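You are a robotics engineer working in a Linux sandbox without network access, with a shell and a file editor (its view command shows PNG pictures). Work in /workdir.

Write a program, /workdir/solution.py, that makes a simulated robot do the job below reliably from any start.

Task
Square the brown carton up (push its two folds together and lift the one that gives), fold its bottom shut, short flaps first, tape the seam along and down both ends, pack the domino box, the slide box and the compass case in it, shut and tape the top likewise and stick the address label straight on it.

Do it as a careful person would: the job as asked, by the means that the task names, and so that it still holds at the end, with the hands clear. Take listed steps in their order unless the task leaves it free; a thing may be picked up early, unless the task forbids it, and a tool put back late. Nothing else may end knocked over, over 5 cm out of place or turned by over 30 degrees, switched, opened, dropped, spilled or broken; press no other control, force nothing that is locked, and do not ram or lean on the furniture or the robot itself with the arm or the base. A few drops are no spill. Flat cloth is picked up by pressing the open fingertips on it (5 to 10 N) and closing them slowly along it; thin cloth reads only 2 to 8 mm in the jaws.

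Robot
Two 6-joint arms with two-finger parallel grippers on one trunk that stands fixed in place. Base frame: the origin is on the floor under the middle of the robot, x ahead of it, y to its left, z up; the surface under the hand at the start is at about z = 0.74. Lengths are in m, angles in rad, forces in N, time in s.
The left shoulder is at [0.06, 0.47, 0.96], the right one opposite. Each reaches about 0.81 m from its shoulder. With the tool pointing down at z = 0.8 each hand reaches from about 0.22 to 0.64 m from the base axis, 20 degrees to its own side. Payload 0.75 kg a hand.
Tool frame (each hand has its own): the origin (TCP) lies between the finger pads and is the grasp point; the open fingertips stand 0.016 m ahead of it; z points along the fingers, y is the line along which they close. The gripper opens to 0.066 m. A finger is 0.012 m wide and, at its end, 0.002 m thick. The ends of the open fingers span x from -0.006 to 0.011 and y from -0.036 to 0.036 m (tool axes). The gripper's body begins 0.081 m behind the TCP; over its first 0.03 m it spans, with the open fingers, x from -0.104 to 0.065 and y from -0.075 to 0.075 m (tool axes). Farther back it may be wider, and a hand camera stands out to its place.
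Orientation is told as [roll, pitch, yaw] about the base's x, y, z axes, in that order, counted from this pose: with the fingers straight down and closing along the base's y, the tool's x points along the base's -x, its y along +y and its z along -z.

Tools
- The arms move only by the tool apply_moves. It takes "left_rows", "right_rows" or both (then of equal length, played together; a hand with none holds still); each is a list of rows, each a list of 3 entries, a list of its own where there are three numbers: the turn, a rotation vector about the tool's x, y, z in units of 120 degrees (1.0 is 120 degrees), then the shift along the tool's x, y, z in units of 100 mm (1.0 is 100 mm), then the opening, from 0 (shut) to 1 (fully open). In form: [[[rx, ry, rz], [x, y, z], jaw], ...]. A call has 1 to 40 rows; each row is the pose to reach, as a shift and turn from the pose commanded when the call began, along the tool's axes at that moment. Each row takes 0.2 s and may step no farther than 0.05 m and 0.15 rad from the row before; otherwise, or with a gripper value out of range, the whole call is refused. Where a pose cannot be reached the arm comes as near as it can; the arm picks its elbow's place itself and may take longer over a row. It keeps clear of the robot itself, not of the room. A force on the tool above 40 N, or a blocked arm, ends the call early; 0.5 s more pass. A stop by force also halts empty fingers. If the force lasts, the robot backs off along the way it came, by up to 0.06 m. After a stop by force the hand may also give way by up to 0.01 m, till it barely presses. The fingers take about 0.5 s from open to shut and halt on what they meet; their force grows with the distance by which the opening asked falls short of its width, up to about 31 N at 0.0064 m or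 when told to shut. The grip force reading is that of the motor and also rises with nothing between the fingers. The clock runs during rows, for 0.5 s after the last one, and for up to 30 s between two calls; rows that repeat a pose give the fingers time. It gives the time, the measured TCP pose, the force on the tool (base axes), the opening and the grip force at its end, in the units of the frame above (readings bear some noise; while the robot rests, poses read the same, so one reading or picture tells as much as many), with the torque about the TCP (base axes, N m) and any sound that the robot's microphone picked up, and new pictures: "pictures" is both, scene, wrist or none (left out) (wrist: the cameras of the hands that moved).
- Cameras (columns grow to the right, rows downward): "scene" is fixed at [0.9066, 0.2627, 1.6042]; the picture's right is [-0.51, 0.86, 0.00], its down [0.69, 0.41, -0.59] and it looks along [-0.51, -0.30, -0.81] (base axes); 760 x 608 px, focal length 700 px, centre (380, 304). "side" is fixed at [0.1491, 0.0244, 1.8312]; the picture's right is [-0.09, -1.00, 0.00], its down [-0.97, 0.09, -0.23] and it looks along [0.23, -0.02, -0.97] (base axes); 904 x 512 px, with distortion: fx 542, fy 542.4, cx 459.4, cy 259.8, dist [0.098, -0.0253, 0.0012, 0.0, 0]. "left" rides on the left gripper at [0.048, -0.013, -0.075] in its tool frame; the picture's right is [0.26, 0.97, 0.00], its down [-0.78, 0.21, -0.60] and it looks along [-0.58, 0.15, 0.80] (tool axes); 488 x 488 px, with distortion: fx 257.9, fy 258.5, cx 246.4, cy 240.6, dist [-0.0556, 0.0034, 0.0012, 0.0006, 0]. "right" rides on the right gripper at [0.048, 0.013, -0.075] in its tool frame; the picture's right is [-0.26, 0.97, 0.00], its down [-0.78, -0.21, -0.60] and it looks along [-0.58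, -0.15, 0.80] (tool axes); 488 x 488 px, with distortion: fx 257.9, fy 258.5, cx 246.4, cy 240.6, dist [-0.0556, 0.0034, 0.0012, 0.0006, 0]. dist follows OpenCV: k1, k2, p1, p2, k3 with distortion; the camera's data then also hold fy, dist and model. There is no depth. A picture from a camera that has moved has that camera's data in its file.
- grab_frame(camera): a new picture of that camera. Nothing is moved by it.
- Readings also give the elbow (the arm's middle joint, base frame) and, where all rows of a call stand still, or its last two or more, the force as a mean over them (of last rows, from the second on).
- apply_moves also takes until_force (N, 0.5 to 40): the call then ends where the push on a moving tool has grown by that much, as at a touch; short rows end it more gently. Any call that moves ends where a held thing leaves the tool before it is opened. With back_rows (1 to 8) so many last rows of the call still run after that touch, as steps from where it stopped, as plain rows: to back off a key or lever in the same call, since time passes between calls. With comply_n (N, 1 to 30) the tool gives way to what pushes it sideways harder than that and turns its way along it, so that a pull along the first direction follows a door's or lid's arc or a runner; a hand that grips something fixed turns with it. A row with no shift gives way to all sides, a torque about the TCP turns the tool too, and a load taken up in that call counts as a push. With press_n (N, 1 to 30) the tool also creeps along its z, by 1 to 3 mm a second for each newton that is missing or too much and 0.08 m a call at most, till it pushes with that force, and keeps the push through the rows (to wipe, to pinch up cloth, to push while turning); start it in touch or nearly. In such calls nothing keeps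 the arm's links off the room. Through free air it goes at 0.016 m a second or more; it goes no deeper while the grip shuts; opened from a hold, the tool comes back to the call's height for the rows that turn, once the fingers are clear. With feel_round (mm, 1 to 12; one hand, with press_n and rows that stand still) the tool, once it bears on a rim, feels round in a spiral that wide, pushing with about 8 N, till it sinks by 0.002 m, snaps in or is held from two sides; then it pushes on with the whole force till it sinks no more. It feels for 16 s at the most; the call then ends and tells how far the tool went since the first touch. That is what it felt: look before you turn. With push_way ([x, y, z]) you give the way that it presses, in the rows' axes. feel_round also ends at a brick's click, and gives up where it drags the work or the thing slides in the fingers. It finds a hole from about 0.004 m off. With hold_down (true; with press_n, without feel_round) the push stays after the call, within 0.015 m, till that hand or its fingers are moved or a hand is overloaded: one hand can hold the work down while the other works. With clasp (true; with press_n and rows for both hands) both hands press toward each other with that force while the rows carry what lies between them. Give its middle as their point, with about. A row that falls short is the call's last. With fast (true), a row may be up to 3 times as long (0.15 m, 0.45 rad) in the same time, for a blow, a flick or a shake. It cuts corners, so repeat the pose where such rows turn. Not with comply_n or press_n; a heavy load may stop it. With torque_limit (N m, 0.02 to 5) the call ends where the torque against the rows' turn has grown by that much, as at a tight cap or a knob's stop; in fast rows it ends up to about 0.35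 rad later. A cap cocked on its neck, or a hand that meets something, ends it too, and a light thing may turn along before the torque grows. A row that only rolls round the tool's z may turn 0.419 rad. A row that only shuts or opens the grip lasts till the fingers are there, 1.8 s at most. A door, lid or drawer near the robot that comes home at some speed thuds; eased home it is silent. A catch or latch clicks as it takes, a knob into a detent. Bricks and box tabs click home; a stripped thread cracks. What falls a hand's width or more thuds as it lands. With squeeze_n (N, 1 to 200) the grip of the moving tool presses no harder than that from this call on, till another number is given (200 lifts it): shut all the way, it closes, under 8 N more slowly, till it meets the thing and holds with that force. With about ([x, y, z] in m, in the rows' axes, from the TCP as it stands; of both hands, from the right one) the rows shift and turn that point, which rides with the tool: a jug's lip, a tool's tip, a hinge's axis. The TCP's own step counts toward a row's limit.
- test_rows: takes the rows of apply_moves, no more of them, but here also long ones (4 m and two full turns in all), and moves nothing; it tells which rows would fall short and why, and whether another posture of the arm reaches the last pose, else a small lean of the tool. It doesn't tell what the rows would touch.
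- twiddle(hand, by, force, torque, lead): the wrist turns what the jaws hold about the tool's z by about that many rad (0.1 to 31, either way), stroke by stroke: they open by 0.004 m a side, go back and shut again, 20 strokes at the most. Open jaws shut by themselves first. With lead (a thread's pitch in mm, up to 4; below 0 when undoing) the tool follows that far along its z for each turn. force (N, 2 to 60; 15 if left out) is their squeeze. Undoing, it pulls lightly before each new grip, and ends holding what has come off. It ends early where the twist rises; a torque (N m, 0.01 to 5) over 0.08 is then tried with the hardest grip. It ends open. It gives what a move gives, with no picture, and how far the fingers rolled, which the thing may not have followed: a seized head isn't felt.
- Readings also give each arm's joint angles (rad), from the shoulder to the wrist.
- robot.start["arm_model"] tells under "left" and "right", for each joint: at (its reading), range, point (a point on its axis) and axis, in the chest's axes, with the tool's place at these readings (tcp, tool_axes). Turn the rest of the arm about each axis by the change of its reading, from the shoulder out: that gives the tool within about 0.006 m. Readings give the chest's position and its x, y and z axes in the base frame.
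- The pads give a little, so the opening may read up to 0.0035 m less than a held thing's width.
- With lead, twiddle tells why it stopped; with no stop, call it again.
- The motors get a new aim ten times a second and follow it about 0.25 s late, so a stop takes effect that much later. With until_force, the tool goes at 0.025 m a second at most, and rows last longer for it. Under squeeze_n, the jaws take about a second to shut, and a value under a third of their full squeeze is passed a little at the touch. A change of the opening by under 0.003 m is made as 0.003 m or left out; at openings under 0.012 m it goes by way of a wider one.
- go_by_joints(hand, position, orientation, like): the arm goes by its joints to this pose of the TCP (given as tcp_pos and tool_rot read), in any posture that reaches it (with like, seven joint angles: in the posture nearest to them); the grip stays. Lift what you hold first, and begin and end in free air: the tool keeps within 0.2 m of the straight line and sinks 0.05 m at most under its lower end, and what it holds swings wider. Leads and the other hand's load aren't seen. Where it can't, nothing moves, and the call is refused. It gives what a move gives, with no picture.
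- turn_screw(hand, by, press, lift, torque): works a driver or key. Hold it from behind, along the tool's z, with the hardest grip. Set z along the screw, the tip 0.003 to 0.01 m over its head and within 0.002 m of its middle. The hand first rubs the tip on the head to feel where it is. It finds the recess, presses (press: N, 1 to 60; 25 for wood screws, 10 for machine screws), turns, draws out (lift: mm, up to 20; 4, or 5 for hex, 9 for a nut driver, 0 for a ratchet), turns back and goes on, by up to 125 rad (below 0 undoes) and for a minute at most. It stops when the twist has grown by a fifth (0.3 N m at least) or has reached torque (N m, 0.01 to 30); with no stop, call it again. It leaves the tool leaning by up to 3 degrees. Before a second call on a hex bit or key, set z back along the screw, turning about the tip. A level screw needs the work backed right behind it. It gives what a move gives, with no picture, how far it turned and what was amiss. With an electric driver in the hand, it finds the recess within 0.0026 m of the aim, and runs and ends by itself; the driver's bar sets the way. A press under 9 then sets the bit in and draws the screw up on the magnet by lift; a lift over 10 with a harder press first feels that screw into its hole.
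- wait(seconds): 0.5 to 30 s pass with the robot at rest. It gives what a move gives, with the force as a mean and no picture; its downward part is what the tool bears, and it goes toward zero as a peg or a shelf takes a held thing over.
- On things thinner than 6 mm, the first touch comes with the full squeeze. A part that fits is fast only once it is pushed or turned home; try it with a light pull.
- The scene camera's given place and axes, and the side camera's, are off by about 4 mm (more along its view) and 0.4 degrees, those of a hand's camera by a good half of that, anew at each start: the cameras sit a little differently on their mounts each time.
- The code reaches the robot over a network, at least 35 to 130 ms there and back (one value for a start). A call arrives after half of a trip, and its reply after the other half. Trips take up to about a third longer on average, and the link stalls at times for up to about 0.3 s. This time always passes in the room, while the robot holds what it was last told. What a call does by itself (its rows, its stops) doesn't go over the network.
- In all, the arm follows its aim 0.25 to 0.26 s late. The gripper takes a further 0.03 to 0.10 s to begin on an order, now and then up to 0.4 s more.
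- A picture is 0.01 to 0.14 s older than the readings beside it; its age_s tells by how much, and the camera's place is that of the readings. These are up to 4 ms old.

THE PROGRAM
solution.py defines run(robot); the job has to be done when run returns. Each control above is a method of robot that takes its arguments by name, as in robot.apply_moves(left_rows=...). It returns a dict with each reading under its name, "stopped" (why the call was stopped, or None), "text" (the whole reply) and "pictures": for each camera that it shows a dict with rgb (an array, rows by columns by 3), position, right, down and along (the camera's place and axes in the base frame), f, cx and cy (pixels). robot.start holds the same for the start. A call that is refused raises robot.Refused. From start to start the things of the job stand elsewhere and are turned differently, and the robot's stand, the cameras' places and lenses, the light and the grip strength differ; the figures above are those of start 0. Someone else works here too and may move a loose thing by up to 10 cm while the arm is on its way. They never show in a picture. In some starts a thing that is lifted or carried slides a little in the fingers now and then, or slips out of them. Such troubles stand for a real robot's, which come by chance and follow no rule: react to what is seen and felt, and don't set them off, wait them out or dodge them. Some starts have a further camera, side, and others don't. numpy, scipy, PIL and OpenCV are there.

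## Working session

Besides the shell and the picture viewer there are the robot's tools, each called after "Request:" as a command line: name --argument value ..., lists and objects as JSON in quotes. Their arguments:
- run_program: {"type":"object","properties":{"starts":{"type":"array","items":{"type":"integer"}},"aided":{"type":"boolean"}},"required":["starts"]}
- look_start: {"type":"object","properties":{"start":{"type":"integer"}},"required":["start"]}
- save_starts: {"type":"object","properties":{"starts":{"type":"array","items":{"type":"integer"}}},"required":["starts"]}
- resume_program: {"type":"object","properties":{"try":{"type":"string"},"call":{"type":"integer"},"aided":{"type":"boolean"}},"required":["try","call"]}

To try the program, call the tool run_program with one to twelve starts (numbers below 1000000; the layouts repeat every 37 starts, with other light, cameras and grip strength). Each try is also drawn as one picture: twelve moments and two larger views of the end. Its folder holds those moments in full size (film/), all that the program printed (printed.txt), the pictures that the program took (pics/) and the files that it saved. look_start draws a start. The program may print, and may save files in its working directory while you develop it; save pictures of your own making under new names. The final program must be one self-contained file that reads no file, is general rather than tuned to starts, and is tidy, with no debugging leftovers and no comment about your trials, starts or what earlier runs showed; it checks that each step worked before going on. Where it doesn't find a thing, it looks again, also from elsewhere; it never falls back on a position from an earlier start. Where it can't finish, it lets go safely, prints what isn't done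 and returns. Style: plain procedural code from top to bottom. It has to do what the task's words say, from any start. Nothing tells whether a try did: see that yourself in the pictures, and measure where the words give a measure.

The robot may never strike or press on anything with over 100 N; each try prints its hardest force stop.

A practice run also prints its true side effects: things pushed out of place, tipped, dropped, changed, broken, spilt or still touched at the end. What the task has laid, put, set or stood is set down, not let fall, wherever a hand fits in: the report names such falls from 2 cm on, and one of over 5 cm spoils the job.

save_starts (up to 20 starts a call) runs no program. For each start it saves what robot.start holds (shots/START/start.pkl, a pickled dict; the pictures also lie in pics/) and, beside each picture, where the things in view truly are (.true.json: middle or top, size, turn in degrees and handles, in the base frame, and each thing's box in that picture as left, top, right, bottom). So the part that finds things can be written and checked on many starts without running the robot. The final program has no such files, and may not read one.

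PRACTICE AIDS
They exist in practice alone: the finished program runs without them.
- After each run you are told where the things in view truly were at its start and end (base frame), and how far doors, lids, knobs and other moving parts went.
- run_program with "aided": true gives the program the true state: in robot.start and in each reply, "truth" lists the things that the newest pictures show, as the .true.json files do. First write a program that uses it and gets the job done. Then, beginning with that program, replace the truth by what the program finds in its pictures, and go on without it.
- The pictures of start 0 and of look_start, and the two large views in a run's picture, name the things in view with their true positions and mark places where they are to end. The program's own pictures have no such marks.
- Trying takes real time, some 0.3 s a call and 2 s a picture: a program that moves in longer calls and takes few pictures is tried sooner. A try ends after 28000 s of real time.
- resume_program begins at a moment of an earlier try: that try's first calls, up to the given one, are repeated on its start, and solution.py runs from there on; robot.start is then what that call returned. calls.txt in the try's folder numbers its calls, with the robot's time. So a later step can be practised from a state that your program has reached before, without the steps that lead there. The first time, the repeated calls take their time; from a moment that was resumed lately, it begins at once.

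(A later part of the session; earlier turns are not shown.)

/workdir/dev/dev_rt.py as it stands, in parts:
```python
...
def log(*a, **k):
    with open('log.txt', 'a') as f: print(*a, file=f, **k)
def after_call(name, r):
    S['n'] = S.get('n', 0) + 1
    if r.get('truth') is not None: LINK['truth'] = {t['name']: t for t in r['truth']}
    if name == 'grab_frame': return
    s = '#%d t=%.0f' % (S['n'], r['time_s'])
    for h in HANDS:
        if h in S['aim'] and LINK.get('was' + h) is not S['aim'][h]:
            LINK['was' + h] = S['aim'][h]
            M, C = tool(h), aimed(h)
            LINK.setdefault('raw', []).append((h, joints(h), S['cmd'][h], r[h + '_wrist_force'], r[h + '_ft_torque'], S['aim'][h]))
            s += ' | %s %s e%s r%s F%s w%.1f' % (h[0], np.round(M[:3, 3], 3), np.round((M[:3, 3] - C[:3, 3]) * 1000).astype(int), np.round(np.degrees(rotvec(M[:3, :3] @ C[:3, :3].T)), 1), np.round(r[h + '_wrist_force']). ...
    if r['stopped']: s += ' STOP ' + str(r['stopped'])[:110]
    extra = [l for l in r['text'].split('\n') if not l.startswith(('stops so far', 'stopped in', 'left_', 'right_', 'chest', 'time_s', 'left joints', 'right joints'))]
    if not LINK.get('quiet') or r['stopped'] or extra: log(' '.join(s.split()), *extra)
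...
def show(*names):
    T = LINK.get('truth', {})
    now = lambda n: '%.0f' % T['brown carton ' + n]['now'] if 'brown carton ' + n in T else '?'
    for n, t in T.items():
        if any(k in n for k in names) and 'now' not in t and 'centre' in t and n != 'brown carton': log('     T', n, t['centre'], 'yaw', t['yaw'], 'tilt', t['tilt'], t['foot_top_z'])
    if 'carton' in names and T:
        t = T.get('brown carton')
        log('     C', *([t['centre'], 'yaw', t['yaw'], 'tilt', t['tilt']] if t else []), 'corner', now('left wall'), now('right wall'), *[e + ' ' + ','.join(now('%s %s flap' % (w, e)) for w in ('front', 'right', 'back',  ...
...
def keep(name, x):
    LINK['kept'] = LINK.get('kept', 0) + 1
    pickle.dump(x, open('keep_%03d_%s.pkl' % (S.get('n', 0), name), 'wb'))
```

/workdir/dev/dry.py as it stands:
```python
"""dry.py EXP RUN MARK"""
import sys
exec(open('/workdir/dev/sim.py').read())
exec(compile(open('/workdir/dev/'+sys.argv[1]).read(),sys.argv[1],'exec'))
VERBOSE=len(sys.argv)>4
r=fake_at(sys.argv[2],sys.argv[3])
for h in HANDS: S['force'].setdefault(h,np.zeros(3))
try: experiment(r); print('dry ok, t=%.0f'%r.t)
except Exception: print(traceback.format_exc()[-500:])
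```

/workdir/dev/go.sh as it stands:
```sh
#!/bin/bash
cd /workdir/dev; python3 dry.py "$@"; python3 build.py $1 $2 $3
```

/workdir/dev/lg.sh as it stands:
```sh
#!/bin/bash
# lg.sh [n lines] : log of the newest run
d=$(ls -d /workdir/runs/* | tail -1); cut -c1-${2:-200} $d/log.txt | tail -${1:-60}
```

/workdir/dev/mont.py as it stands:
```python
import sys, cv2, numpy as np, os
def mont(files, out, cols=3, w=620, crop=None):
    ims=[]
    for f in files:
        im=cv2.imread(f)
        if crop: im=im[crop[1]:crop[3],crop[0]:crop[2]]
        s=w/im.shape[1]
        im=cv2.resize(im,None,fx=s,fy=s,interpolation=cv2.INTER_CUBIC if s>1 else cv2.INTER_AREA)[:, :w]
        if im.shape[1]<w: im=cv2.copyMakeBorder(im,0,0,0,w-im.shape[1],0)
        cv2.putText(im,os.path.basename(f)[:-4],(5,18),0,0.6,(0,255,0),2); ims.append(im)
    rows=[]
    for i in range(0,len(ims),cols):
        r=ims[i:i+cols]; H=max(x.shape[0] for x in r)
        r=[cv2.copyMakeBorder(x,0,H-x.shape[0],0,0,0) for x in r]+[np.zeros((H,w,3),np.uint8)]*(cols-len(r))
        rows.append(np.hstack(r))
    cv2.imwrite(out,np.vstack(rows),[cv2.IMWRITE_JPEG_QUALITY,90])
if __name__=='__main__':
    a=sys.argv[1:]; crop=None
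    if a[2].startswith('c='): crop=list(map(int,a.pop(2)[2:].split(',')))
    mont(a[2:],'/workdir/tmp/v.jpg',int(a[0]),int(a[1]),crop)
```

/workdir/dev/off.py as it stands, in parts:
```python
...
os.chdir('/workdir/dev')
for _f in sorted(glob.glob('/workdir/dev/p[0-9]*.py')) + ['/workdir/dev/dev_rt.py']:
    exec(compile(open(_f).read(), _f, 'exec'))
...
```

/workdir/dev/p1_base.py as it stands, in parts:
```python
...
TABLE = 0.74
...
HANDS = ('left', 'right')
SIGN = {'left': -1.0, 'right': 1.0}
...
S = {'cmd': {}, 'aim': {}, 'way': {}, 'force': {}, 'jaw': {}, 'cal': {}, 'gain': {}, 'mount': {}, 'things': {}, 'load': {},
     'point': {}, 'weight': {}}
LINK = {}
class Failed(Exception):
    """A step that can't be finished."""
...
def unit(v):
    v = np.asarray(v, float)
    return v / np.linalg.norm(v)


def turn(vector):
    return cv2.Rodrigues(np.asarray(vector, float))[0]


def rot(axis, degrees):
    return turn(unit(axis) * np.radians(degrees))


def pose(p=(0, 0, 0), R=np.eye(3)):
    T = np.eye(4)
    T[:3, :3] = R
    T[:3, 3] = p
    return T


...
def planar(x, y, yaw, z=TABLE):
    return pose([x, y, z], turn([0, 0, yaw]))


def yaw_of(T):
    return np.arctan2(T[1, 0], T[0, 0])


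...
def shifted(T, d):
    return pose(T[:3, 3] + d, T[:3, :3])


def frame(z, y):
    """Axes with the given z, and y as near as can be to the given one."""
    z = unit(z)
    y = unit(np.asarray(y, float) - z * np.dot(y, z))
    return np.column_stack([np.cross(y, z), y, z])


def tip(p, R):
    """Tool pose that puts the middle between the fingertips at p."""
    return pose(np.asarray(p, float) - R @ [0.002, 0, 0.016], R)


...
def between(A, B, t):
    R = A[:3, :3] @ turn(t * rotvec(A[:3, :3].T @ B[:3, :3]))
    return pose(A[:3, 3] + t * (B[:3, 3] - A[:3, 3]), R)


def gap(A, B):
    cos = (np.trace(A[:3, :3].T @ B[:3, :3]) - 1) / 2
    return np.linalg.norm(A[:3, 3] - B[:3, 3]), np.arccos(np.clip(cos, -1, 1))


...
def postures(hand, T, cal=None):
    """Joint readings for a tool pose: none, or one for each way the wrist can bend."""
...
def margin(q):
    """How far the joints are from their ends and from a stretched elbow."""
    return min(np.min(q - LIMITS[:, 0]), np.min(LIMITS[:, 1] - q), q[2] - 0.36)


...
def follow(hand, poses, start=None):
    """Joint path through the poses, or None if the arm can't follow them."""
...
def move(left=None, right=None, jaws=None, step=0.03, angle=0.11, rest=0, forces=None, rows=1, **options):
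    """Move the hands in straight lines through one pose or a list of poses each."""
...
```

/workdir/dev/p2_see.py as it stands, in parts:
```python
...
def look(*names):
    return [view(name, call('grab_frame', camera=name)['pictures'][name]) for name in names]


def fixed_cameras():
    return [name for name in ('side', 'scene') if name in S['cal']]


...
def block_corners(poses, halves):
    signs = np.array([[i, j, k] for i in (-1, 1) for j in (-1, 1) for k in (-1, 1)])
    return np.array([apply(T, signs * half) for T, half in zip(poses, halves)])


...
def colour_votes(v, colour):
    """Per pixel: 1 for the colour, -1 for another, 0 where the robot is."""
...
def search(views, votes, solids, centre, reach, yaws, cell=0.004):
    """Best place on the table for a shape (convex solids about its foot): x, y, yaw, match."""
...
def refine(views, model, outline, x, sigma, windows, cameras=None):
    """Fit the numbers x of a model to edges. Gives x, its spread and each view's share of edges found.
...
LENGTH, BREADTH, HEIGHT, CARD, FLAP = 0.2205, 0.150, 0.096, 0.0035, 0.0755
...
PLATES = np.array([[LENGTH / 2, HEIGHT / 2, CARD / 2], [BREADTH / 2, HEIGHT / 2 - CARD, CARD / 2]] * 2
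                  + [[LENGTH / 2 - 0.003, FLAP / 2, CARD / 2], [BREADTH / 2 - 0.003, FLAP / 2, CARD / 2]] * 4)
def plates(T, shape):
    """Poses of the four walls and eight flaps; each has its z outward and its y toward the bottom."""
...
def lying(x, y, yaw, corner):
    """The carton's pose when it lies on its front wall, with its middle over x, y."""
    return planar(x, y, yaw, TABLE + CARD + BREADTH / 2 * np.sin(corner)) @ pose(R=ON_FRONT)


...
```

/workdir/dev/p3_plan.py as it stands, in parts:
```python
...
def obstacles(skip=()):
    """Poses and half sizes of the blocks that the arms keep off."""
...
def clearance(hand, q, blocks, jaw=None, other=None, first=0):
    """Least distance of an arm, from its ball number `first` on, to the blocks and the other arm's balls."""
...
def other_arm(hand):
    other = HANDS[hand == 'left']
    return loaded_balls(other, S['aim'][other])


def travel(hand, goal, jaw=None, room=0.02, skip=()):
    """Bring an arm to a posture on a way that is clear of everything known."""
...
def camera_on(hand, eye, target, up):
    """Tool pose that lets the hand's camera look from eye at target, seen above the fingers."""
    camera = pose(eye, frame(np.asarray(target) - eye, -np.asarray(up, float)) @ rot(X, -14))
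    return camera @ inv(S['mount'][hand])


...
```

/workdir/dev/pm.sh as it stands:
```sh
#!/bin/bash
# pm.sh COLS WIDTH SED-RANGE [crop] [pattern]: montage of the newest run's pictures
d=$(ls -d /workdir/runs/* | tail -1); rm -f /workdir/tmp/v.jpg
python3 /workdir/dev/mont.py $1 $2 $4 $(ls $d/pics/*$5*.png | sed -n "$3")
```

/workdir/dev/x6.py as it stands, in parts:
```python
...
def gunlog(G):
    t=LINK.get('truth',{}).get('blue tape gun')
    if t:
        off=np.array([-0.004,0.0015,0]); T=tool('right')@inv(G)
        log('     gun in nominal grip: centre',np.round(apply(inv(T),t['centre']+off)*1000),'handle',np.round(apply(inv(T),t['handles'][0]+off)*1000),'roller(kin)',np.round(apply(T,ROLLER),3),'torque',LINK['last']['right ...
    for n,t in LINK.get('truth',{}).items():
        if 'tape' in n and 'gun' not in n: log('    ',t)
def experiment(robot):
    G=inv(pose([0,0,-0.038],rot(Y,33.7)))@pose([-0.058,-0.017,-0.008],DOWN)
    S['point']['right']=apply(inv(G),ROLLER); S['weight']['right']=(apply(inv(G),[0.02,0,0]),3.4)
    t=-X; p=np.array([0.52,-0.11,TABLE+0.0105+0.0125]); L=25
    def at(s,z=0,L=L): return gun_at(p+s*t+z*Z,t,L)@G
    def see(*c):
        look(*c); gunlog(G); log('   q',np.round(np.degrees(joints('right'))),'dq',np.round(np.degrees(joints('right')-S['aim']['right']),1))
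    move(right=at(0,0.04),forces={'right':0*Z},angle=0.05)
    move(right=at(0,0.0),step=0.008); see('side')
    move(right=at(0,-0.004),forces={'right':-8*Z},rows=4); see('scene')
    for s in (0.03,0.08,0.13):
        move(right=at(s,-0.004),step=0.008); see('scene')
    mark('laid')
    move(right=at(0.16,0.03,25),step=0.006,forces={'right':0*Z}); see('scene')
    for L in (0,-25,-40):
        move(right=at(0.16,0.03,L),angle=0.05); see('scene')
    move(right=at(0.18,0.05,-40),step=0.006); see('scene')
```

```bash
cd /workdir/dev; ./lg.sh 60 230 | grep -v '   C ' | sed 's/gun in nominal grip//'; ./pm.sh 5 300 '1,$p' c=340,150,540,350 scene
```

```text
#75 t=125 | l [0.451 0.125 0.767] e[1 1 1] r[ 0.1 -0.1 -0. ] F[-2 2 17] w0.0 | r [ 0.463 -0.102 0.999] e[ 0 1 -4] r[-0.1 -0.2 0.4] F[ 5 2 -5] w21.7
#76 t=126 | r [ 0.462 -0.103 0.964] e[-1 0 0] r[-0.1 -0.3 0.1] F[ 0 0 -2] w21.7
     : centre [-3.  0.  2.] handle [-96. -17.  -1.] roller(kin) [ 0.52  -0.11   0.764] torque [0.08, 0.28, 0.16]
   q [ 29.  19. 102.  81.  38.  46.] dq [ 0.1 -0.2  0.2  0.  -0.1 -0.3]
#78 t=128 | r [ 0.461 -0.101 0.962] e[-1 2 3] r[ 0.4 0. -0. ] F[-1 0 10] w21.7
     : centre [-3.  1.  2.] handle [-97. -17.  -2.] roller(kin) [ 0.518 -0.107  0.762] torque [-0.14, -0.46, -0.08]
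   q [ 29.  20. 103.  83.  38.  46.] dq [ 0.3 -0.3  0.1  0.4 -0.1  0. ]
#80 t=129 | r [ 0.435 -0.105 0.961] e[ 3 -2 2] r[ 0. -0.2 -0.3] F[4 2 3] w21.7
     : centre [-4.  2.  1.] handle [-96. -18.  -1.] roller(kin) [ 0.493 -0.112  0.761] torque [0.08, -0.48, 0.08]
   q [ 31.  16. 109.  86.  36.  42.] dq [-0.3 -0.1 -0.2 -0.2 -0.   0.2]
#82 t=131 | r [ 0.385 -0.105 0.961] e[ 2 -2 2] r[-0. -0.1 -0.3] F[4 1 3] w21.7
     : centre [-4.  2.  1.] handle [-96. -18.  -2.] roller(kin) [ 0.443 -0.113  0.761] torque [0.08, -0.47, 0.12]
   q [ 35.   9. 119.  93.  33.  36.] dq [-0.4 -0.2 -0.1 -0.4  0.   0.3]
#84 t=133 | r [ 0.335 -0.104 0.961] e[ 2 -1 1] r[ 0. -0.5 -0.2] F[4 1 4] w21.7
     : centre [-4.  2.  1.] handle [-96. -18.  -1.] roller(kin) [ 0.394 -0.111  0.761] torque [0.06, -0.54, 0.12]
   q [ 41.   3. 127. 102.  29.  30.] dq [-0.3 -0.2 -0.   0.1 -0.  -0.4]
== MARK laid 85
#86 t=136 | r [ 0.302 -0.102 0.993] e[-1 1 0] r[-0. -0.4 0.1] F[ 3 3 -5] w21.7
     : centre [-3.  1.  2.] handle [-96. -18.  -1.] roller(kin) [ 0.361 -0.109  0.793] torque [0.11, 0.29, 0.07]
   q [ 45.  -5. 129.  94.  25.  43.] dq [ 0.3  0.   0.1  0.7 -0.3 -0.9]
#88 t=138 | r [ 0.393 -0.103 0.998] e[ 0 0 -1] r[-0.4 -0.4 0.1] F[-4 -1 -5] w21.7
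     : centre [-3.  1.  1.] handle [-96. -18.  -1.] roller(kin) [ 0.361 -0.112  0.792] torque [0.07, 0.06, -0.14]
   q [ 31.  12. 104.  67.  51.  82.] dq [ 0.1 -0.1  0.1 -0.4 -0.3 -0.1]
#90 t=140 | r [ 0.476 -0.103 0.965] e[-1 -1 -1] r[-0.5 -0.2 0.1] F[-5 -2 -4] w21.7
     : centre [-2.  1.  1.] handle [-95. -19.  -1.] roller(kin) [ 0.359 -0.112  0.792] torque [0.03, -0.08, -0.07]
   q [ 23.  36.  73.  64.  74. 106.] dq [ 0.1 -0.2  0.2 -0.5 -0.1  0.1]
#92 t=142 | r [ 0.517 -0.104 0.929] e[-1 -1 0] r[-0.7 -0.2 -0.3] F[-7 -2 -3] w21.7
     : centre [-2.  1.  1.] handle [-95. -19.  -1.] roller(kin) [ 0.36  -0.112  0.793] torque [-0.03, -0.22, -0.07]
   q [ 21.  53.  51.  65.  86. 122.] dq [ 0.1 -0.6  0.7 -0.7 -0.5  0.2]
#94 t=144 | r [ 0.497 -0.103 0.944] e[ 0 0 -6] r[-0.9 0.5 -0.2] F[ 9 3 -6] w21.7
     : centre [-2.  1.  1.] handle [-95. -18.  -0.] roller(kin) [ 0.339 -0.112  0.809] torque [-0.04, -0.12, 0.1]
   q [ 21.  48.  59.  66.  84. 121.] dq [ 0.1  0.3  0.2 -0.6 -0.3  0.5]
```

View /workdir/tmp/v.jpg

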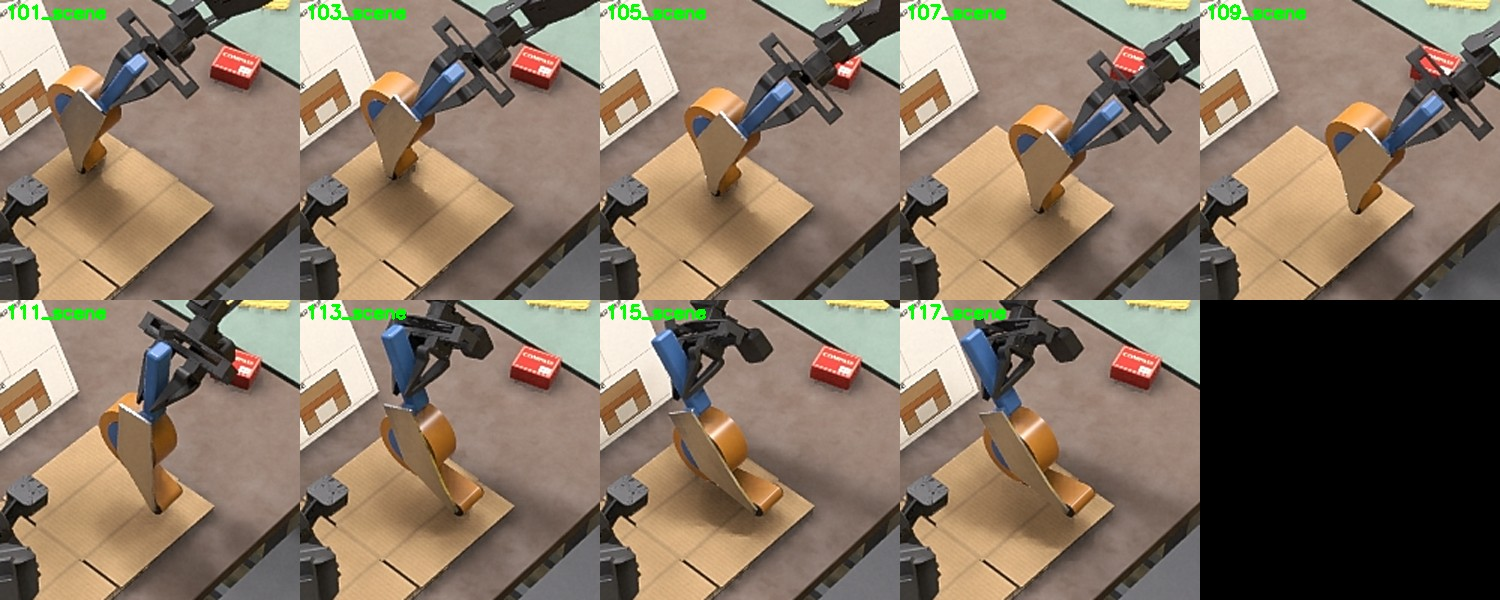

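```bash
cd /workdir/dev; python3 - <<'EOF'
s=open('x6.py').read()
s=s[:s.index("    move(right=at(0,0.04)")]+'''    LINK['quiet']=True
    for L,F,a,b in ((10,18,0.02,0.07),(55,8,0,0.06),(-20,8,0.13,0.17),(-20,8,0.15,0.10),(30,8,0.1,0.04)):
        log('L',L,F,a,b)
        move(right=at(a,0.03,L),forces={'right':0*Z},angle=0.07)
        move(right=at(a,-0.004,L),step=0.008)
        move(forces={'right':-F*Z},rows=4,rest=8); log(LINK['last']['right_wrist_force'],LINK['last']['text'][-200:].split('\\n')[-1])
        move(right=at(b,-0.004,L),step=0.005)
        move(right=at(b,0.03,L),step=0.006,forces={'right':0*Z}); see('scene')
'''
open('x6.py','w').write(s)
EOF
./go.sh x6.py 019 gun | tail -5
```

```text
dry ok, t=57
resume 019_start9 call 74
```

Request:
resume_program --try "019_start9" --call 74 --aided true

```text
start 9: the program ran to its end; ended at 181 s after 30 calls; force stops 0; side effects: lot carton left is still touched; lot gun is still touched; picture: runs/022_start9/film.png
truly, at the start (base frame, m): brown carton middle [0.45, 0.067, 0.742], turned -90.0 degrees; domino box middle [0.402, 0.382, 0.758], turned 126.0 degrees; brown carton inside top [0.408, 0.067, 0.818], turned -90.0 degrees; slide box middle [0.284, 0.271, 0.758], turned -89.0 degrees; compass case middle [0.492, -0.448, 0.755], turned -164.0 degrees; address label middle [0.526, 0.308, 0.815], turned -90.0 degrees; brown carton back bottom flap middle [0.364, -0.082, 0.751], turned to 0.0 degrees (shut 90.0, open 0.0); label feeder middle [0.561, 0.307, 0.777], turned -90.0 degrees; brown carton back wall middle [0.45, -0.082, 0.751], turned to 178.0 degrees (shut 90.0, open 0.0); brown carton front bottom flap middle [0.364, 0.067, 0.742], turned to 0.0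 degrees (shut 90.0, open 0.0); brown carton back top flap middle [0.536, -0.082, 0.751], turned to 0.0 degrees (shut 90.0, open 0.0); brown carton left bottom flap middle [0.368, 0.103, 0.748], turned to 0.0 degrees (shut 90.0, open 0.0); blue tape gun middle [0.454, -0.304, 0.769], turned 10.0 degrees; brown carton left wall middle [0.45, 0.103, 0.748], turned to 2.0 degrees (shut 90.0, open 0.0); brown carton front top flap middle [0.536, 0.067, 0.742], turned to 0.0 degrees (shut 90.0, open 0.0); brown carton left top flap middle [0.532, 0.103, 0.748], turned to 0.0 degrees (shut 90.0, open 0.0)
truly, at the end (base frame, m): brown carton middle [0.45, 0.067, 0.742], turned -90.0 degrees; domino box middle [0.402, 0.382, 0.758], turned 126.0 degrees; brown carton inside top [0.408, 0.067, 0.818], turned -90.0 degrees; slide box middle [0.284, 0.271, 0.758], turned -89.0 degrees; compass case middle [0.492, -0.448, 0.755], turned -164.0 degrees; address label middle [0.526, 0.308, 0.815], turned -90.0 degrees; brown carton left wall middle [0.451, 0.102, 0.748], turned to 2.0 degrees (shut 90.0, open 0.0); brown carton left top flap middle [0.533, 0.102, 0.748], turned to 0.0 degrees (shut 90.0, open 0.0); blue tape gun middle [0.457, -0.111, 0.943], turned 1.0 degrees; brown carton left bottom flap middle [0.368, 0.102, 0.748], turned to 0.0 degrees (shut 90.0, open 0.0); brown carton front top flap middle [0.537, 0.067, 0.742], turned to 0.0 degrees (shut 90.0, open 0.0); brown carton front bottom flap middle [0.364, 0.067, 0.742], turned to 0.0 degrees (shut 90.0, open 0.0); brown carton back wall middle [0.45, -0.083, 0.751], turned to 178.0 degrees (shut 90.0, open 0.0); label feeder middle [0.561, 0.307, 0.777], turned -90.0 degrees; brown carton back top flap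 middle [0.536, -0.083, 0.751], turned to 0.5 degrees (shut 90.0, open 0.0); brown carton back bottom flap middle [0.364, -0.083, 0.751], turned to 0.5 degrees (shut 90.0, open 0.0)
truly, parts that move: brown carton back bottom flap turns from 90 (shut) to 0 (open) degrees: 0 at the start, 0 to 0.6 on the way, 0.5 at the end; brown carton back wall turns from 90 (shut) to 0 (open) degrees: 178 at the start, 178 to 178 on the way, 178 at the end; brown carton front bottom flap turns from 90 (shut) to 0 (open) degrees: 0 at the start, 0 to 0 on the way, 0 at the end; brown carton back top flap turns from 90 (shut) to 0 (open) degrees: 0 at the start, 0 to 0.5 on the way, 0.5 at the end; brown carton left bottom flap turns from 90 (shut) to 0 (open) degrees: 0 at the start, 0 to 0 on the way, 0 at the end; brown carton left wall turns from 90 (shut) to 0 (open) degrees: 2 at the start, 2 to 2 on the way, 2 at the end; brown carton front top flap turns from 90 (shut) to 0 (open) degrees: 0 at the start, 0 to 0 on the way, 0 at the end; brown carton left top flap turns from 90 (shut) to 0 (open) degrees: 0 at the start, 0 to 0 on the way, 0 at the end
```

```bash
cd /workdir/dev; ./lg.sh 60 230 | grep -v '   C ' | sed 's/gun in nominal grip//'; ./pm.sh 5 300 '1,$p' c=340,150,540,350 scene
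```

```text
L 10 18 0.02 0.07
[1.9, 0.8, 20.4] chest axes: [[1.0, 0.0, 0.0006], [0.0, 1.0, 0.0], [-0.0006, 0.0, 1.0]]
     : centre [-3.  2. -3.] handle [-96. -19.   1.] roller(kin) [ 0.447 -0.112  0.787] torque [0.04, 0.12, -0.1]
   q [28. 18. 96. 66. 49. 75.] dq [ 0.1  0.5  0.  -0.5  0.2  0. ]
L 55 8 0 0.06
[0.1, 0.3, 6.1] chest axes: [[1.0, 0.0, 0.0004], [0.0, 1.0, 0.0], [-0.0004, 0.0, 1.0]]
     : centre [-2.  4. -3.] handle [-95. -19.   2.] roller(kin) [ 0.459 -0.112  0.79 ] torque [0.19, 0.36, -0.03]
   q [ 51.   6. 140. 166.  39. -50.] dq [ 0.2  0.2  0.2  0.6 -0.1 -0.5]
L -20 8 0.13 0.17
[0.3, 0.2, 5.7] chest axes: [[1.0, 0.0, 0.0003], [0.0, 1.0, 0.0], [-0.0003, 0.0, 1.0]]
     : centre [-1. -5. -1.] handle [-96. -15.   1.] roller(kin) [ 0.35  -0.113  0.788] torque [0.08, -0.09, -0.11]
   q [ 25.  30.  83.  64.  69. 100.] dq [-0.   0.4  0.2 -0.3 -0.2 -0.3]
L -20 8 0.15 0.1
[0.8, -0.6, 5.5] chest axes: [[1.0, 0.0, 0.0003], [0.0, 1.0, 0.0], [-0.0003, 0.0, 1.0]]
     : centre [-2. -4. -2.] handle [-96. -16.   0.] roller(kin) [ 0.418 -0.113  0.785] torque [0.11, -0.13, -0.05]
   q [ 22.  43.  59.  61.  76. 108.] dq [ 0.   0.7  0.1 -0.4  0.  -0.3]
L 30 8 0.1 0.04
[-1.5, 0.8, 9.5] chest axes: [[1.0, 0.0, 0.0004], [0.0, 1.0, 0.0], [-0.0004, 0.0, 1.0]]
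     : centre [-5.  4. -1.] handle [-98. -18.   1.] roller(kin) [ 0.479 -0.112  0.79 ] torque [0.03, 0.25, 0.03]
   q [ 34.   9. 114.  88.  32.  39.] dq [ 0.   0.2  0.  -0.6 -0.1  0.5]
```

View /workdir/tmp/v.jpg

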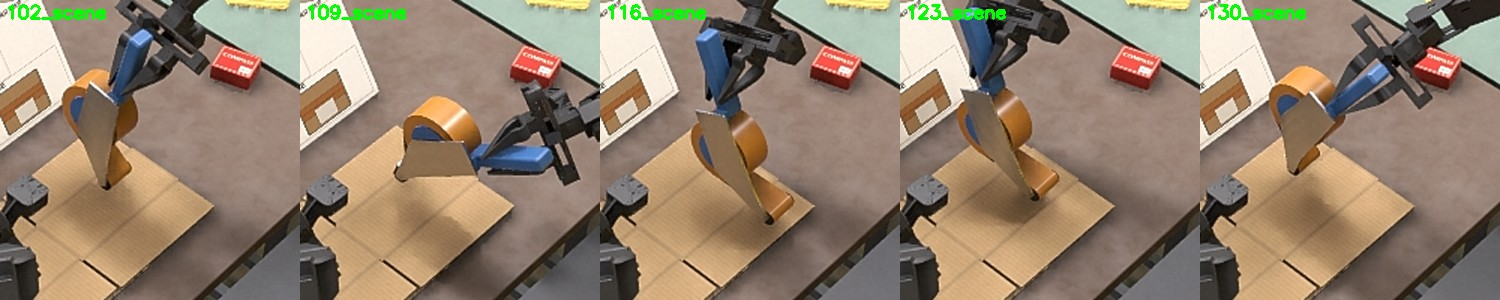

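```bash
cd /workdir/dev; cat >> p3_plan.py <<'EOF'


def rate(hand, poses, blocks, jaw, other=None, first=0):
    """The best joint path through the poses, with a mark for its room to the joints' ends and to the blocks."""
    best = (-np.inf, None)
    for start in postures(hand, poses[0]):
        path = follow(hand, poses, start)
        if path is not None:
            joint_room = min(0.4, *(min(margin(q), abs(q[4]) - 0.1) for q in path))
            room = min(0.4, *(20 * clearance(hand, q, blocks, jaw, other, first) for q in path))
            effort = 0.02 * np.abs(path[0] - S['aim'][hand]).max() + 0.15 * (start[4] < 0)
            best = max(best, (min(joint_room, room) + 0.1 * (joint_room + room) - effort, path), key=lambda b: b[0])
    return best


def watch(target, hands=HANDS, distance=0.36):
    """Bring the hands' cameras to where they see the target from their own sides."""
    for hand in hands:
        blocks, other, options = obstacles(), other_arm(hand), []
        for side in (55, 75, 95):
            for height in (35, 50):
                way = rot(Z, SIGN[hand] * side) @ rot(Y, height) @ -X
                for up in (-Z, unit(-Z - X), -X):
                    T = camera_on(hand, target + distance * way, target, up)
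                    options.append(rate(hand, [T], blocks, 1, other))
        travel(hand, max(options, key=lambda o: o[0])[1][0], 1)
EOF
cat > p5_carton.py <<'EOF'


# ------------------------------------------------------- moving the carton

BOTTOM_UP, UPRIGHT = np.eye(3), rot(X, 180)


def note_carton(T, shape=None):
    S['carton'] = T
    if shape is not None:
        S['shape'] = np.array(shape, float)
    S['things']['carton'] = (plates(T, S['shape']), PLATES)


def lowest(T):
    return block_corners(plates(T, S['shape']), PLATES)[..., 2].min()


def on_table(T, lift=0.0):
    return shifted(T, (TABLE + lift - lowest(T)) * Z)


def fit_carton(views, doubt, reach=0.12):
    """Find the carton near where it should be, and its shape within the doubt (degrees) about each angle."""
    T = S['carton']
    solids = block_corners(plates(T, S['shape']), PLATES) - np.r_[T[:2, 3], TABLE]
    fixed = [v for v in views if v['name'] not in HANDS]
    votes = [colour_votes(v, is_card) for v in fixed]
    x, y, yaw, match = search(fixed, votes, solids, T[:2, 3], reach, np.radians(np.arange(-40, 41, 4)), 0.005)
    T = pose([x, y, T[2, 3]], turn(yaw * Z) @ T[:3, :3])

    def placed(x):
        return pose(T[:3, 3] + x[:3], turn(x[3:6]) @ T[:3, :3])

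    sigma = np.r_[0.01, 0.01, 0.001, 0.004, 0.004, 0.06, np.radians(doubt)]
    x, spread, counts = refine(views, lambda x: plates(placed(x), x[6:]), carton_outline,
                               np.r_[np.zeros(6), S['shape']], sigma, [16, 12, 8, 5, 3, 3])
    note_carton(placed(x), x[6:])
    report_carton(views, match, spread, counts)  # DEV
    return counts[:, 0].sum() / max(1, counts[:, 1].sum())


def find_carton(doubt=(6,) + (5,) * 8):
    watch(S['carton'][:3, 3])
    return fit_carton(look(*fixed_cameras(), *HANDS), doubt)


def on_wall(wall, azimuth, slope, roll):
    """Tool pose, in the carton's frame, that sets both fingertips on the middle of a wall."""
    face = wall @ pose([0, 0, CARD / 2]) @ pose(R=rot(Z, azimuth))
    R = frame(rot(Y, 90 - slope) @ -Z, roll * Y)
    return face @ tip([0, 0, 0.0055 * np.cos(np.radians(slope))], R)


def carry(goal, walls, push=7, lift=0.025):
    """Clasp the carton between both hands by two walls (the left hand's first) and set it down in another pose."""
    start, shape = S['carton'], S['shape'].copy()
    square = np.r_[np.pi / 2, shape[1:]]
    steps = int(gap(start, goal)[1] / 0.25) + 3
    way = [start] + [on_table(between(start, goal, t), lift) for t in np.linspace(0, 1, steps)] + [on_table(goal, -0.001)]
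    before, after = plates(np.eye(4), shape), plates(np.eye(4), square)
    blocks, poses, normals = obstacles(['carton']), {}, {}
    for hand, wall in zip(HANDS, walls):
        options = []
        for hold in [(azimuth, slope, roll) for azimuth in range(0, 360, 15) for slope in (45, 60) for roll in (1, -1)]:
            path = [shifted(start @ on_wall(before[wall], *hold), 0.02 * start[:3, :3] @ before[wall, :3, 2]),
                    start @ on_wall(before[wall], *hold)] + [T @ on_wall(after[wall], *hold) for T in way[1:]]
            path.append(shifted(path[-1], 0.03 * goal[:3, :3] @ after[wall, :3, 2]))
            if max(T[2, 2] for T in path) < -0.2:
                mark, joints_path = rate(hand, path, blocks, 0.85)
                if joints_path is not None:
                    own = clearance(hand, joints_path[1], (plates(start, shape), PLATES), 0.85, first=14)
                    options.append((min(mark, 30 * own), joints_path[0], path, hold))
        mark, q, poses[hand], hold = max(options, key=lambda o: o[0], default=(-1, None, None, None))
        log('carry', hand, mark, hold)  # DEV
        if mark < 0.05:
            raise Failed('the %s arm can not turn the carton' % hand)
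        travel(hand, q, 0.85, 0.012)
        normals[hand] = after[wall, :3, 2]
    for k, T in enumerate(way):
        forces = {hand: -push * T[:3, :3] @ normals[hand] for hand in HANDS}
        if k == 0:
            move(*(poses[hand][1] for hand in HANDS), step=0.006)
        move(*(poses[hand][k + 1] for hand in HANDS), forces=forces, step=0.012, angle=0.06, rows=4)
    note_carton(on_table(goal), square)
    move(forces={hand: np.zeros(3) for hand in HANDS}, rows=4)
    move(*(poses[hand][-1] for hand in HANDS), step=0.01)
EOF
cat >> dev_rt.py <<'EOF'
def true_carton():
    """carton frame from the truth: front wall's middle, and flap pivots"""
    T = LINK.get('truth', {}); g = lambda n: T.get('brown carton ' + n)
    out = {}
    for k, n in enumerate(['front', 'right', 'back', 'left']):
        for e, (end, off) in enumerate((('bottom', 4), ('top', 8))):
            t = g('%s %s flap' % (n, end))
            if t: out[off + k] = (np.array(t['centre']), t['now'])
    return out
def report_carton(views, match, spread, counts):
    T = S['carton']; P = plates(T, S['shape']); tr = true_carton()
    log('  FIT', np.round(T[:3, 3], 3), 'yaw %.1f' % np.degrees(yaw_of(T)), 'shape', np.round(np.degrees(S['shape'])).astype(int), 'match %.2f' % match, 'edges', ' '.join('%d/%d' % tuple(c) for c in counts))
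    if tr:
        E = np.array([P[k][:3, 3] - c for k, (c, a) in tr.items()]) * 1000
        log('      err mean', np.round(E.mean(0), 1), 'max dev', np.round(np.abs(E - E.mean(0)).max(0), 1)); show('carton')
    keep('fit', dict(views=[{k: (x.astype(np.float16) if k == 'rgb' else x) for k, x in v.items() if k != 'soft'} for v in views], T=T, shape=S['shape'], truth=LINK.get('truth')))
EOF
python3 - <<'EOF'
s=open('/workdir/dev/dev_rt.py').read()
s=s.replace("    if r.get('truth') is not None: LINK['truth'] = {t['name']: t for t in r['truth']}\n    if name == 'grab_frame': return\n",
"    if name != 'grab_frame': LINK['truth'] = {}\n    if r.get('truth') is not None: LINK.setdefault('truth', {}).update({t['name']: t for t in r['truth']})\n    if name == 'grab_frame': return\n")
open('/workdir/dev/dev_rt.py','w').write(s)
s=open('/workdir/dev/sim.py').read()
s+='''
def fit_carton(views, doubt, reach=0.12): note_carton(S['carton']); return 1
'''
open('/workdir/dev/sim.py','w').write(s)
EOF
cat > x7.py <<'EOF'
def experiment(robot):
    for k in ('point','weight'): S.setdefault(k,{})
    S['things'].pop('unknown',0)
    S['things']['gun']=([planar(0.45,-0.3025,np.radians(10),0.769)],[np.array([0.1535,0.0625,0.029])])
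    S['things']['feeder']=([planar(0.557,0.308,0,0.777)],[np.array([0.065,0.06,0.0375])])
    note_carton(lying(0.447,-0.033,S['flat'][2],np.radians(76)),np.r_[np.radians(76),np.zeros(8)])
    LINK['quiet']=True
    find_carton()
    T=S['carton']; goal=pose([0.41,-0.02,0],rot(Z,-90))
    LINK['quiet']=False
    carry(goal,(3,1))
    LINK['quiet']=True
    find_carton(); move(jaws={'left':1}); mark('stood')
EOF
./go.sh x7.py 018 square v | cut -c1-200
```

```text
#102 t=3 | l [0.364 0.111 1.027] e[ 1 -2 -3] r[0.1 0.3 0.1] F[0 0 0] w66.0 | r [ 0.343 -0.427 1.144] e[-1 0 -3] r[0. 0.7 0.2] F[0 0 0] w66.0 
#103 t=5 | r [ 0.361 -0.174 1.024] e[-1 1 -8] r[-0.5 0.9 0.1] F[0 0 0] w66.0 
carry left 0.345190954820074 (135, 60, -1)
#108 t=8 | l [0.44 0.119 0.822] e[-3 3 -8] r[0.5 0.9 0.1] F[0 0 0] w56.1 
carry right -0.31593930057472913 (30, 45, 1)
Traceback (most recent call last):
  File "/workdir/dev/dry.py", line 8, in <module>
    try: experiment(r); print('dry ok, t=%.0f'%r.t)
         ~~~~~~~~~~^^^
  File "x7.py", line 11, in experiment
    carry(goal,(3,1))
    ~~~~~^^^^^^^^^^^^
  File "/workdir/dev/p5_carton.py", line 77, in carry
    raise Failed('the %s arm can not turn the carton' % hand)
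Failed: the right arm can not turn the carton

resume 018_start9 call 101
```

```bash
cd /workdir/dev; python3 - <<'EOF'
s=open('p5_carton.py').read()
s=s.replace("def on_wall(wall, azimuth, slope, roll):","def on_wall(wall, spot, azimuth, slope, roll):")
s=s.replace("sets both fingertips on the middle of a wall.","sets both fingertips on a wall, where the spot faces it.")
s=s.replace("face = wall @ pose([0, 0, CARD / 2]) @ pose(R=rot(Z, azimuth))","face = wall @ pose([*(spot @ wall[:3, :2]), CARD / 2], rot(Z, azimuth))")
s=s.replace("    before, after = plates","    spot = np.clip(0.2 * start[2, :3], -0.035, 0.035) * [1, 1, 0.2]\n    before, after = plates")
s=s.replace("[(azimuth, slope, roll) for","[(spot, azimuth, slope, roll) for").replace("slope in (45, 60)","slope in (40, 50, 60)")
open('p5_carton.py','w').write(s)
s=open('x7.py').read()
s=s.replace("([planar(0.45,-0.3025,np.radians(10),0.769)],[np.array([0.1535,0.0625,0.029])])","([planar(0.45,-0.3025,np.radians(10),0.769)@pose(p) for p in ([0.036,0.0085,0],[-0.093,-0.017,0],[0.115,-0.035,0])],np.array([[0.052,0.052,0.029],[0.06,0.011,0.015],[0.04,0.028,0.029]]))")
open('x7.py','w').write(s)
EOF
./go.sh x7.py 018 square v | cut -c1-200 | grep -v '^#'
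```

```text
carry left 0.44335671375246444 (array([0.   , 0.035, 0.   ]), 120, 60, -1)
carry right 0.2182704867296945 (array([0.   , 0.035, 0.   ]), 30, 40, -1)
dry ok, t=45
resume 018_start9 call 101
```

Request:
resume_program --try "018_start9" --call 101 --aided true

```text
start 9: the program ran to its end; ended at 206 s after 29 calls; force stops 0; side effects: none; picture: runs/023_start9/film.png
truly, at the start (base frame, m): brown carton middle [0.45, 0.067, 0.742], turned -90.0 degrees; domino box middle [0.402, 0.382, 0.758], turned 126.0 degrees; brown carton inside top [0.408, 0.067, 0.818], turned -90.0 degrees; slide box middle [0.284, 0.271, 0.758], turned -89.0 degrees; compass case middle [0.492, -0.448, 0.755], turned -164.0 degrees; address label middle [0.526, 0.308, 0.815], turned -90.0 degrees; brown carton back bottom flap middle [0.364, -0.082, 0.751], turned to 0.0 degrees (shut 90.0, open 0.0); label feeder middle [0.561, 0.307, 0.777], turned -90.0 degrees; brown carton back wall middle [0.45, -0.082, 0.751], turned to 178.0 degrees (shut 90.0, open 0.0); brown carton front bottom flap middle [0.364, 0.067, 0.742], turned to 0.0 degrees (shut 90.0, open 0.0); brown carton back top flap middle [0.536, -0.082, 0.751], turned to 0.0 degrees (shut 90.0, open 0.0); brown carton left bottom flap middle [0.368, 0.103, 0.748], turned to 0.0 degrees (shut 90.0, open 0.0); blue tape gun middle [0.454, -0.304, 0.769], turned 10.0 degrees; brown carton left wall middle [0.45, 0.103, 0.748], turned to 2.0 degrees (shut 90.0, open 0.0); brown carton front top flap middle [0.536, 0.067, 0.742], turned to 0.0 degrees (shut 90.0, open 0.0); brown carton left top flap middle [0.532, 0.103, 0.748], turned to 0.0 degrees (shut 90.0, open 0.0)
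truly, at the end (base frame, m): brown carton middle [0.431, 0.078, 0.742], turned -86.0 degrees; domino box middle [0.402, 0.382, 0.758], turned 126.0 degrees; brown carton inside top [0.389, 0.074, 0.818], turned -86.0 degrees; slide box middle [0.284, 0.271, 0.758], turned -89.0 degrees; compass case middle [0.492, -0.448, 0.755], turned -164.0 degrees; address label middle [0.526, 0.308, 0.815], turned -90.0 degrees; brown carton back bottom flap middle [0.353, -0.032, 0.854], turned to 0.1 degrees (shut 90.0, open 0.0); brown carton left bottom flap middle [0.345, 0.131, 0.799], turned to 0.0 degrees (shut 90.0, open 0.0); brown carton back wall middle [0.439, -0.026, 0.854], turned to 133.9 degrees (shut 90.0, open 0.0); brown carton right bottom flap middle [0.361, -0.091, 0.797], turned to 0.8 degrees (shut 90.0, open 0.0); brown carton left wall middle [0.427, 0.137, 0.799], turned to 46.1 degrees (shut 90.0, open 0.0); brown carton right wall middle [0.443, -0.085, 0.796], turned to 46.1 degrees (shut 90.0, open 0.0); brown carton back top flap middle [0.525, -0.02, 0.854], turned to 0.1 degrees (shut 90.0, open 0.0); brown carton left top flap middle [0.509, 0.143, 0.799], turned to 0.0 degrees (shut 90.0, open 0.0); brown carton front bottom flap middle [0.345, 0.071, 0.742], turned to 0.0 degrees (shut 90.0, open 0.0); brown carton right top flap middle [0.526, -0.079, 0.796], turned to -0.0 degrees (shut 90.0, open 0.0)
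truly, parts that move: brown carton back bottom flap turns from 90 (shut) to 0 (open) degrees: 0 at the start, 0 to 0.1 on the way, 0.1 at the end; brown carton back wall turns from 90 (shut) to 0 (open) degrees: 178 at the start, 45.6 to 178 on the way, 133.9 at the end; brown carton front bottom flap turns from 90 (shut) to 0 (open) degrees: 0 at the start, 0 to 0.1 on the way, 0 at the end; brown carton back top flap turns from 90 (shut) to 0 (open) degrees: 0 at the start, 0 to 0.1 on the way, 0.1 at the end; brown carton left bottom flap turns from 90 (shut) to 0 (open) degrees: 0 at the start, 0 to 0 on the way, 0 at the end; brown carton left wall turns from 90 (shut) to 0 (open) degrees: 2 at the start, 2 to 134.4 on the way, 46.1 at the end; brown carton front top flap turns from 90 (shut) to 0 (open) degrees: 0 at the start, 0 to 0.1 on the way, 0 at the end; brown carton left top flap turns from 90 (shut) to 0 (open) degrees: 0 at the start, 0 to 0 on the way, 0 at the end
```

```bash
cd /workdir/dev; ./lg.sh 60 230; d=$(ls -d /workdir/runs/* | tail -1); python3 mont.py 4 330 $d/film/*.png
```

```text
  FIT [ 0.447 -0.051  0.816] yaw -89.2 shape [76  0 -1  1 -1  0  0  0  0] match 0.79 edges 135/155 112/127 115/134 69/79
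      err mean [-3.7  0.2 -0.8] max dev [0.9 1.  0.4]
     C [0.451, -0.033, 0.742] yaw -89.0 tilt 0 corner 76 76 bottom 0,-0,0,0 top ?,-0,0,0
carry left 0.44178452097316634 (array([-0.0001,  0.035 ,  0.0001]), 120, 60, -1)
#108 t=167 | l [0.441 0.092 0.862] e[1 2 0] r[0.3 0.1 0.3] F[0 0 0] w55.9
carry right 0.21882176455831492 (array([-0.0001,  0.035 ,  0.0001]), 30, 40, -1)
#109 t=173 | r [ 0.442 -0.21 0.847] e[-2 0 -1] r[-0.1 0.2 0.3] F[-3 0 1] w56.0
#110 t=175 | l [0.441 0.073 0.856] e[ 0 2 -1] r[-0. 0.4 0.1] F[-2 3 2] w55.9 | r [ 0.445 -0.193 0.852] e[ 1 -2 -1] r[-0.1 0.3 -0.1] F[ 0 -1 -3] w56.0
#111 t=176 | l [0.427 0.058 0.857] e[-13 -12 0] r[ 0.1 -0.2 -2.1] F[-2 2 -1] w55.9 | r [ 0.435 -0.178 0.855] e[-9 13 2] r[0.1 0.1 1.8] F[ 0 -1 -4] w56.0
#112 t=178 | l [0.427 0.068 0.881] e[-13 -13 1] r[ 0.4 -0.3 -2. ] F[0 1 1] w56.0 | r [ 0.434 -0.168 0.887] e[-10 13 1] r[0.7 0.3 1.7] F[ 2 -2 -3] w56.0
#113 t=179 | l [0.429 0.07 0.905] e[-14 -14 2] r[-0.5 -0.4 -2.2] F[ 0 0 -2] w55.9 | r [ 0.437 -0.162 0.91 ] e[-11 15 1] r[0.3 0.1 1.8] F[-3 -3 0] w56.0
#114 t=180 | l [0.432 0.074 0.924] e[-14 -15 3] r[-0.6 -0.4 -2. ] F[ 0 1 -1] w55.9 | r [ 0.44 -0.158 0.926] e[-11 15 0] r[ 0.5 -0.2 1.8] F[-3 -3 0] w56.0
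#115 t=182 | l [0.434 0.077 0.934] e[-15 -15 1] r[-0.3 -0.2 -2.3] F[ 0 1 -3] w55.9 | r [ 0.442 -0.151 0.939] e[-12 18 1] r[ 0.4 -0. 1.9] F[-4 -2 0] w56.0
#116 t=183 | l [0.436 0.08 0.938] e[-15 -16 0] r[ 0.2 0. -2.1] F[-3 2 1] w55.9 | r [ 0.446 -0.148 0.943] e[-11 17 2] r[ 0.5 -0.2 1.9] F[-5 -2 -1] w56.0
#117 t=185 | l [0.438 0.084 0.937] e[-14 -16 0] r[-0.3 -0.3 -2.3] F[-4 2 1] w55.9 | r [ 0.446 -0.144 0.942] e[-12 18 3] r[ 0.2 -0.4 2.2] F[-4 -1 1] w56.0
#118 t=186 | l [0.438 0.088 0.93 ] e[-14 -16 1] r[-0.2 -0.1 -2.2] F[-4 2 0] w55.9 | r [ 0.447 -0.14 0.931] e[-12 18 1] r[ 0.5 -0.4 2.3] F[-6 -2 0] w56.0
#119 t=187 | l [0.438 0.092 0.915] e[-13 -15 1] r[-0.2 -0.3 -2.2] F[-3 1 0] w55.9 | r [ 0.447 -0.138 0.919] e[-10 16 4] r[ 0.6 -0.7 1.8] F[-5 -2 3] w55.7
#120 t=189 | l [0.435 0.097 0.895] e[-13 -14 1] r[-0.3 -0.5 -2. ] F[-3 2 1] w55.9 | r [ 0.445 -0.134 0.896] e[-10 16 2] r[ 0.3 -0.6 1.8] F[-5 -3 2] w55.9
#121 t=190 | l [0.435 0.097 0.868] e[-13 -14 0] r[-0. 0.2 -2. ] F[-3 2 2] w55.9 | r [ 0.445 -0.134 0.873] e[-10 16 5] r[ 0.6 -0.4 1.8] F[-4 -2 2] w55.9
#122 t=192 | l [0.448 0.113 0.865] e[ 0 1 -3] r[ 0.3 0.1 -0.2] F[-1 1 0] w55.9 | r [ 0.454 -0.15 0.867] e[ 0 0 -1] r[ 0.2 -0.4 0.2] F[1 1 1] w56.0
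#123 t=193 | l [0.449 0.141 0.865] e[ 1 0 -3] r[ 0.1 -0.2 0. ] F[ 4 -2 -2] w55.9 | r [ 0.453 -0.181 0.866] e[-1 -2 -2] r[-0.3 -0.1 0.3] F[ 7 2 -2] w56.0
  FIT [0.388 0.063 0.864] yaw -86.0 shape [90  2  3 -3 -1 -4  0  0  0] match 0.42 edges 33/153 32/96 3/114 25/153
      err mean [-23.7  46.9  70.3] max dev [137.7  60.3 146.2]
     C [0.431, 0.078, 0.742] yaw -86.0 tilt 0 corner 46 46 bottom 0,1,0,0 top ?,-0,0,0
== MARK stood 130
```

View /workdir/tmp/v.jpg

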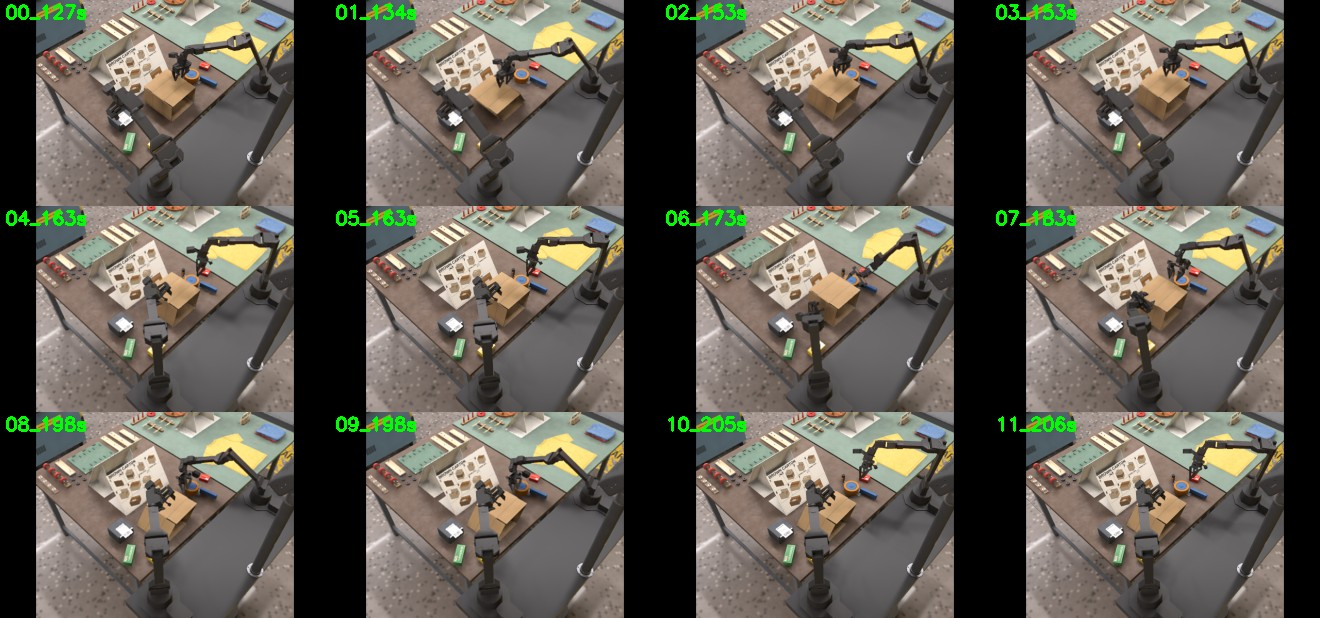

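```bash
cd /workdir/dev; d=$(ls -d /workdir/runs/* | tail -1); python3 -c "
import cv2;print(cv2.imread('$d/film/07_183s.png').shape)"; python3 mont.py 3 480 c=330,160,680,450 $d/film/0[678]*.png
```

```text
(400, 640, 3)
```

View /workdir/tmp/v.jpg

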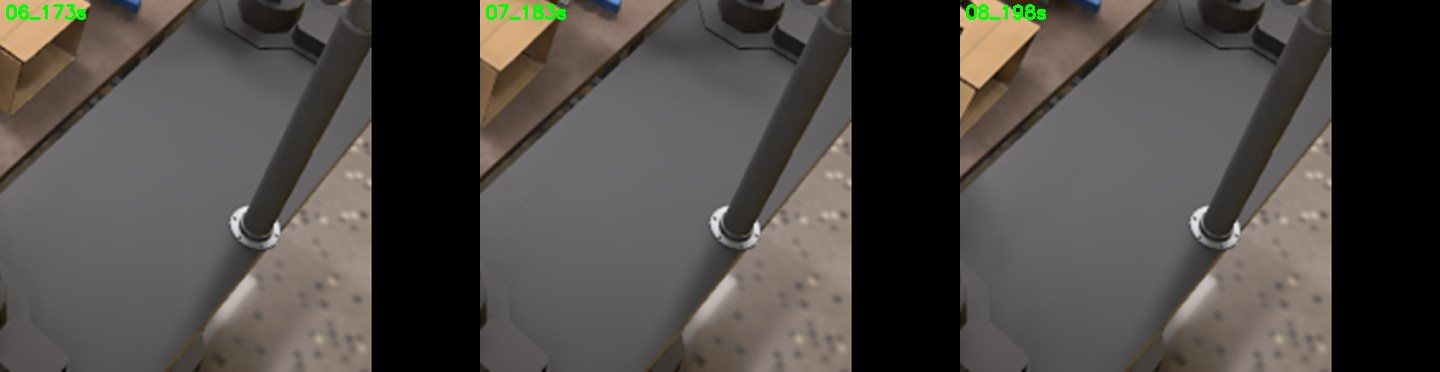

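```bash
cd /workdir/dev; d=$(ls -d /workdir/runs/* | tail -1); python3 mont.py 3 440 c=210,70,430,270 $d/film/0[678]*.png
```

```text
(no output)
```

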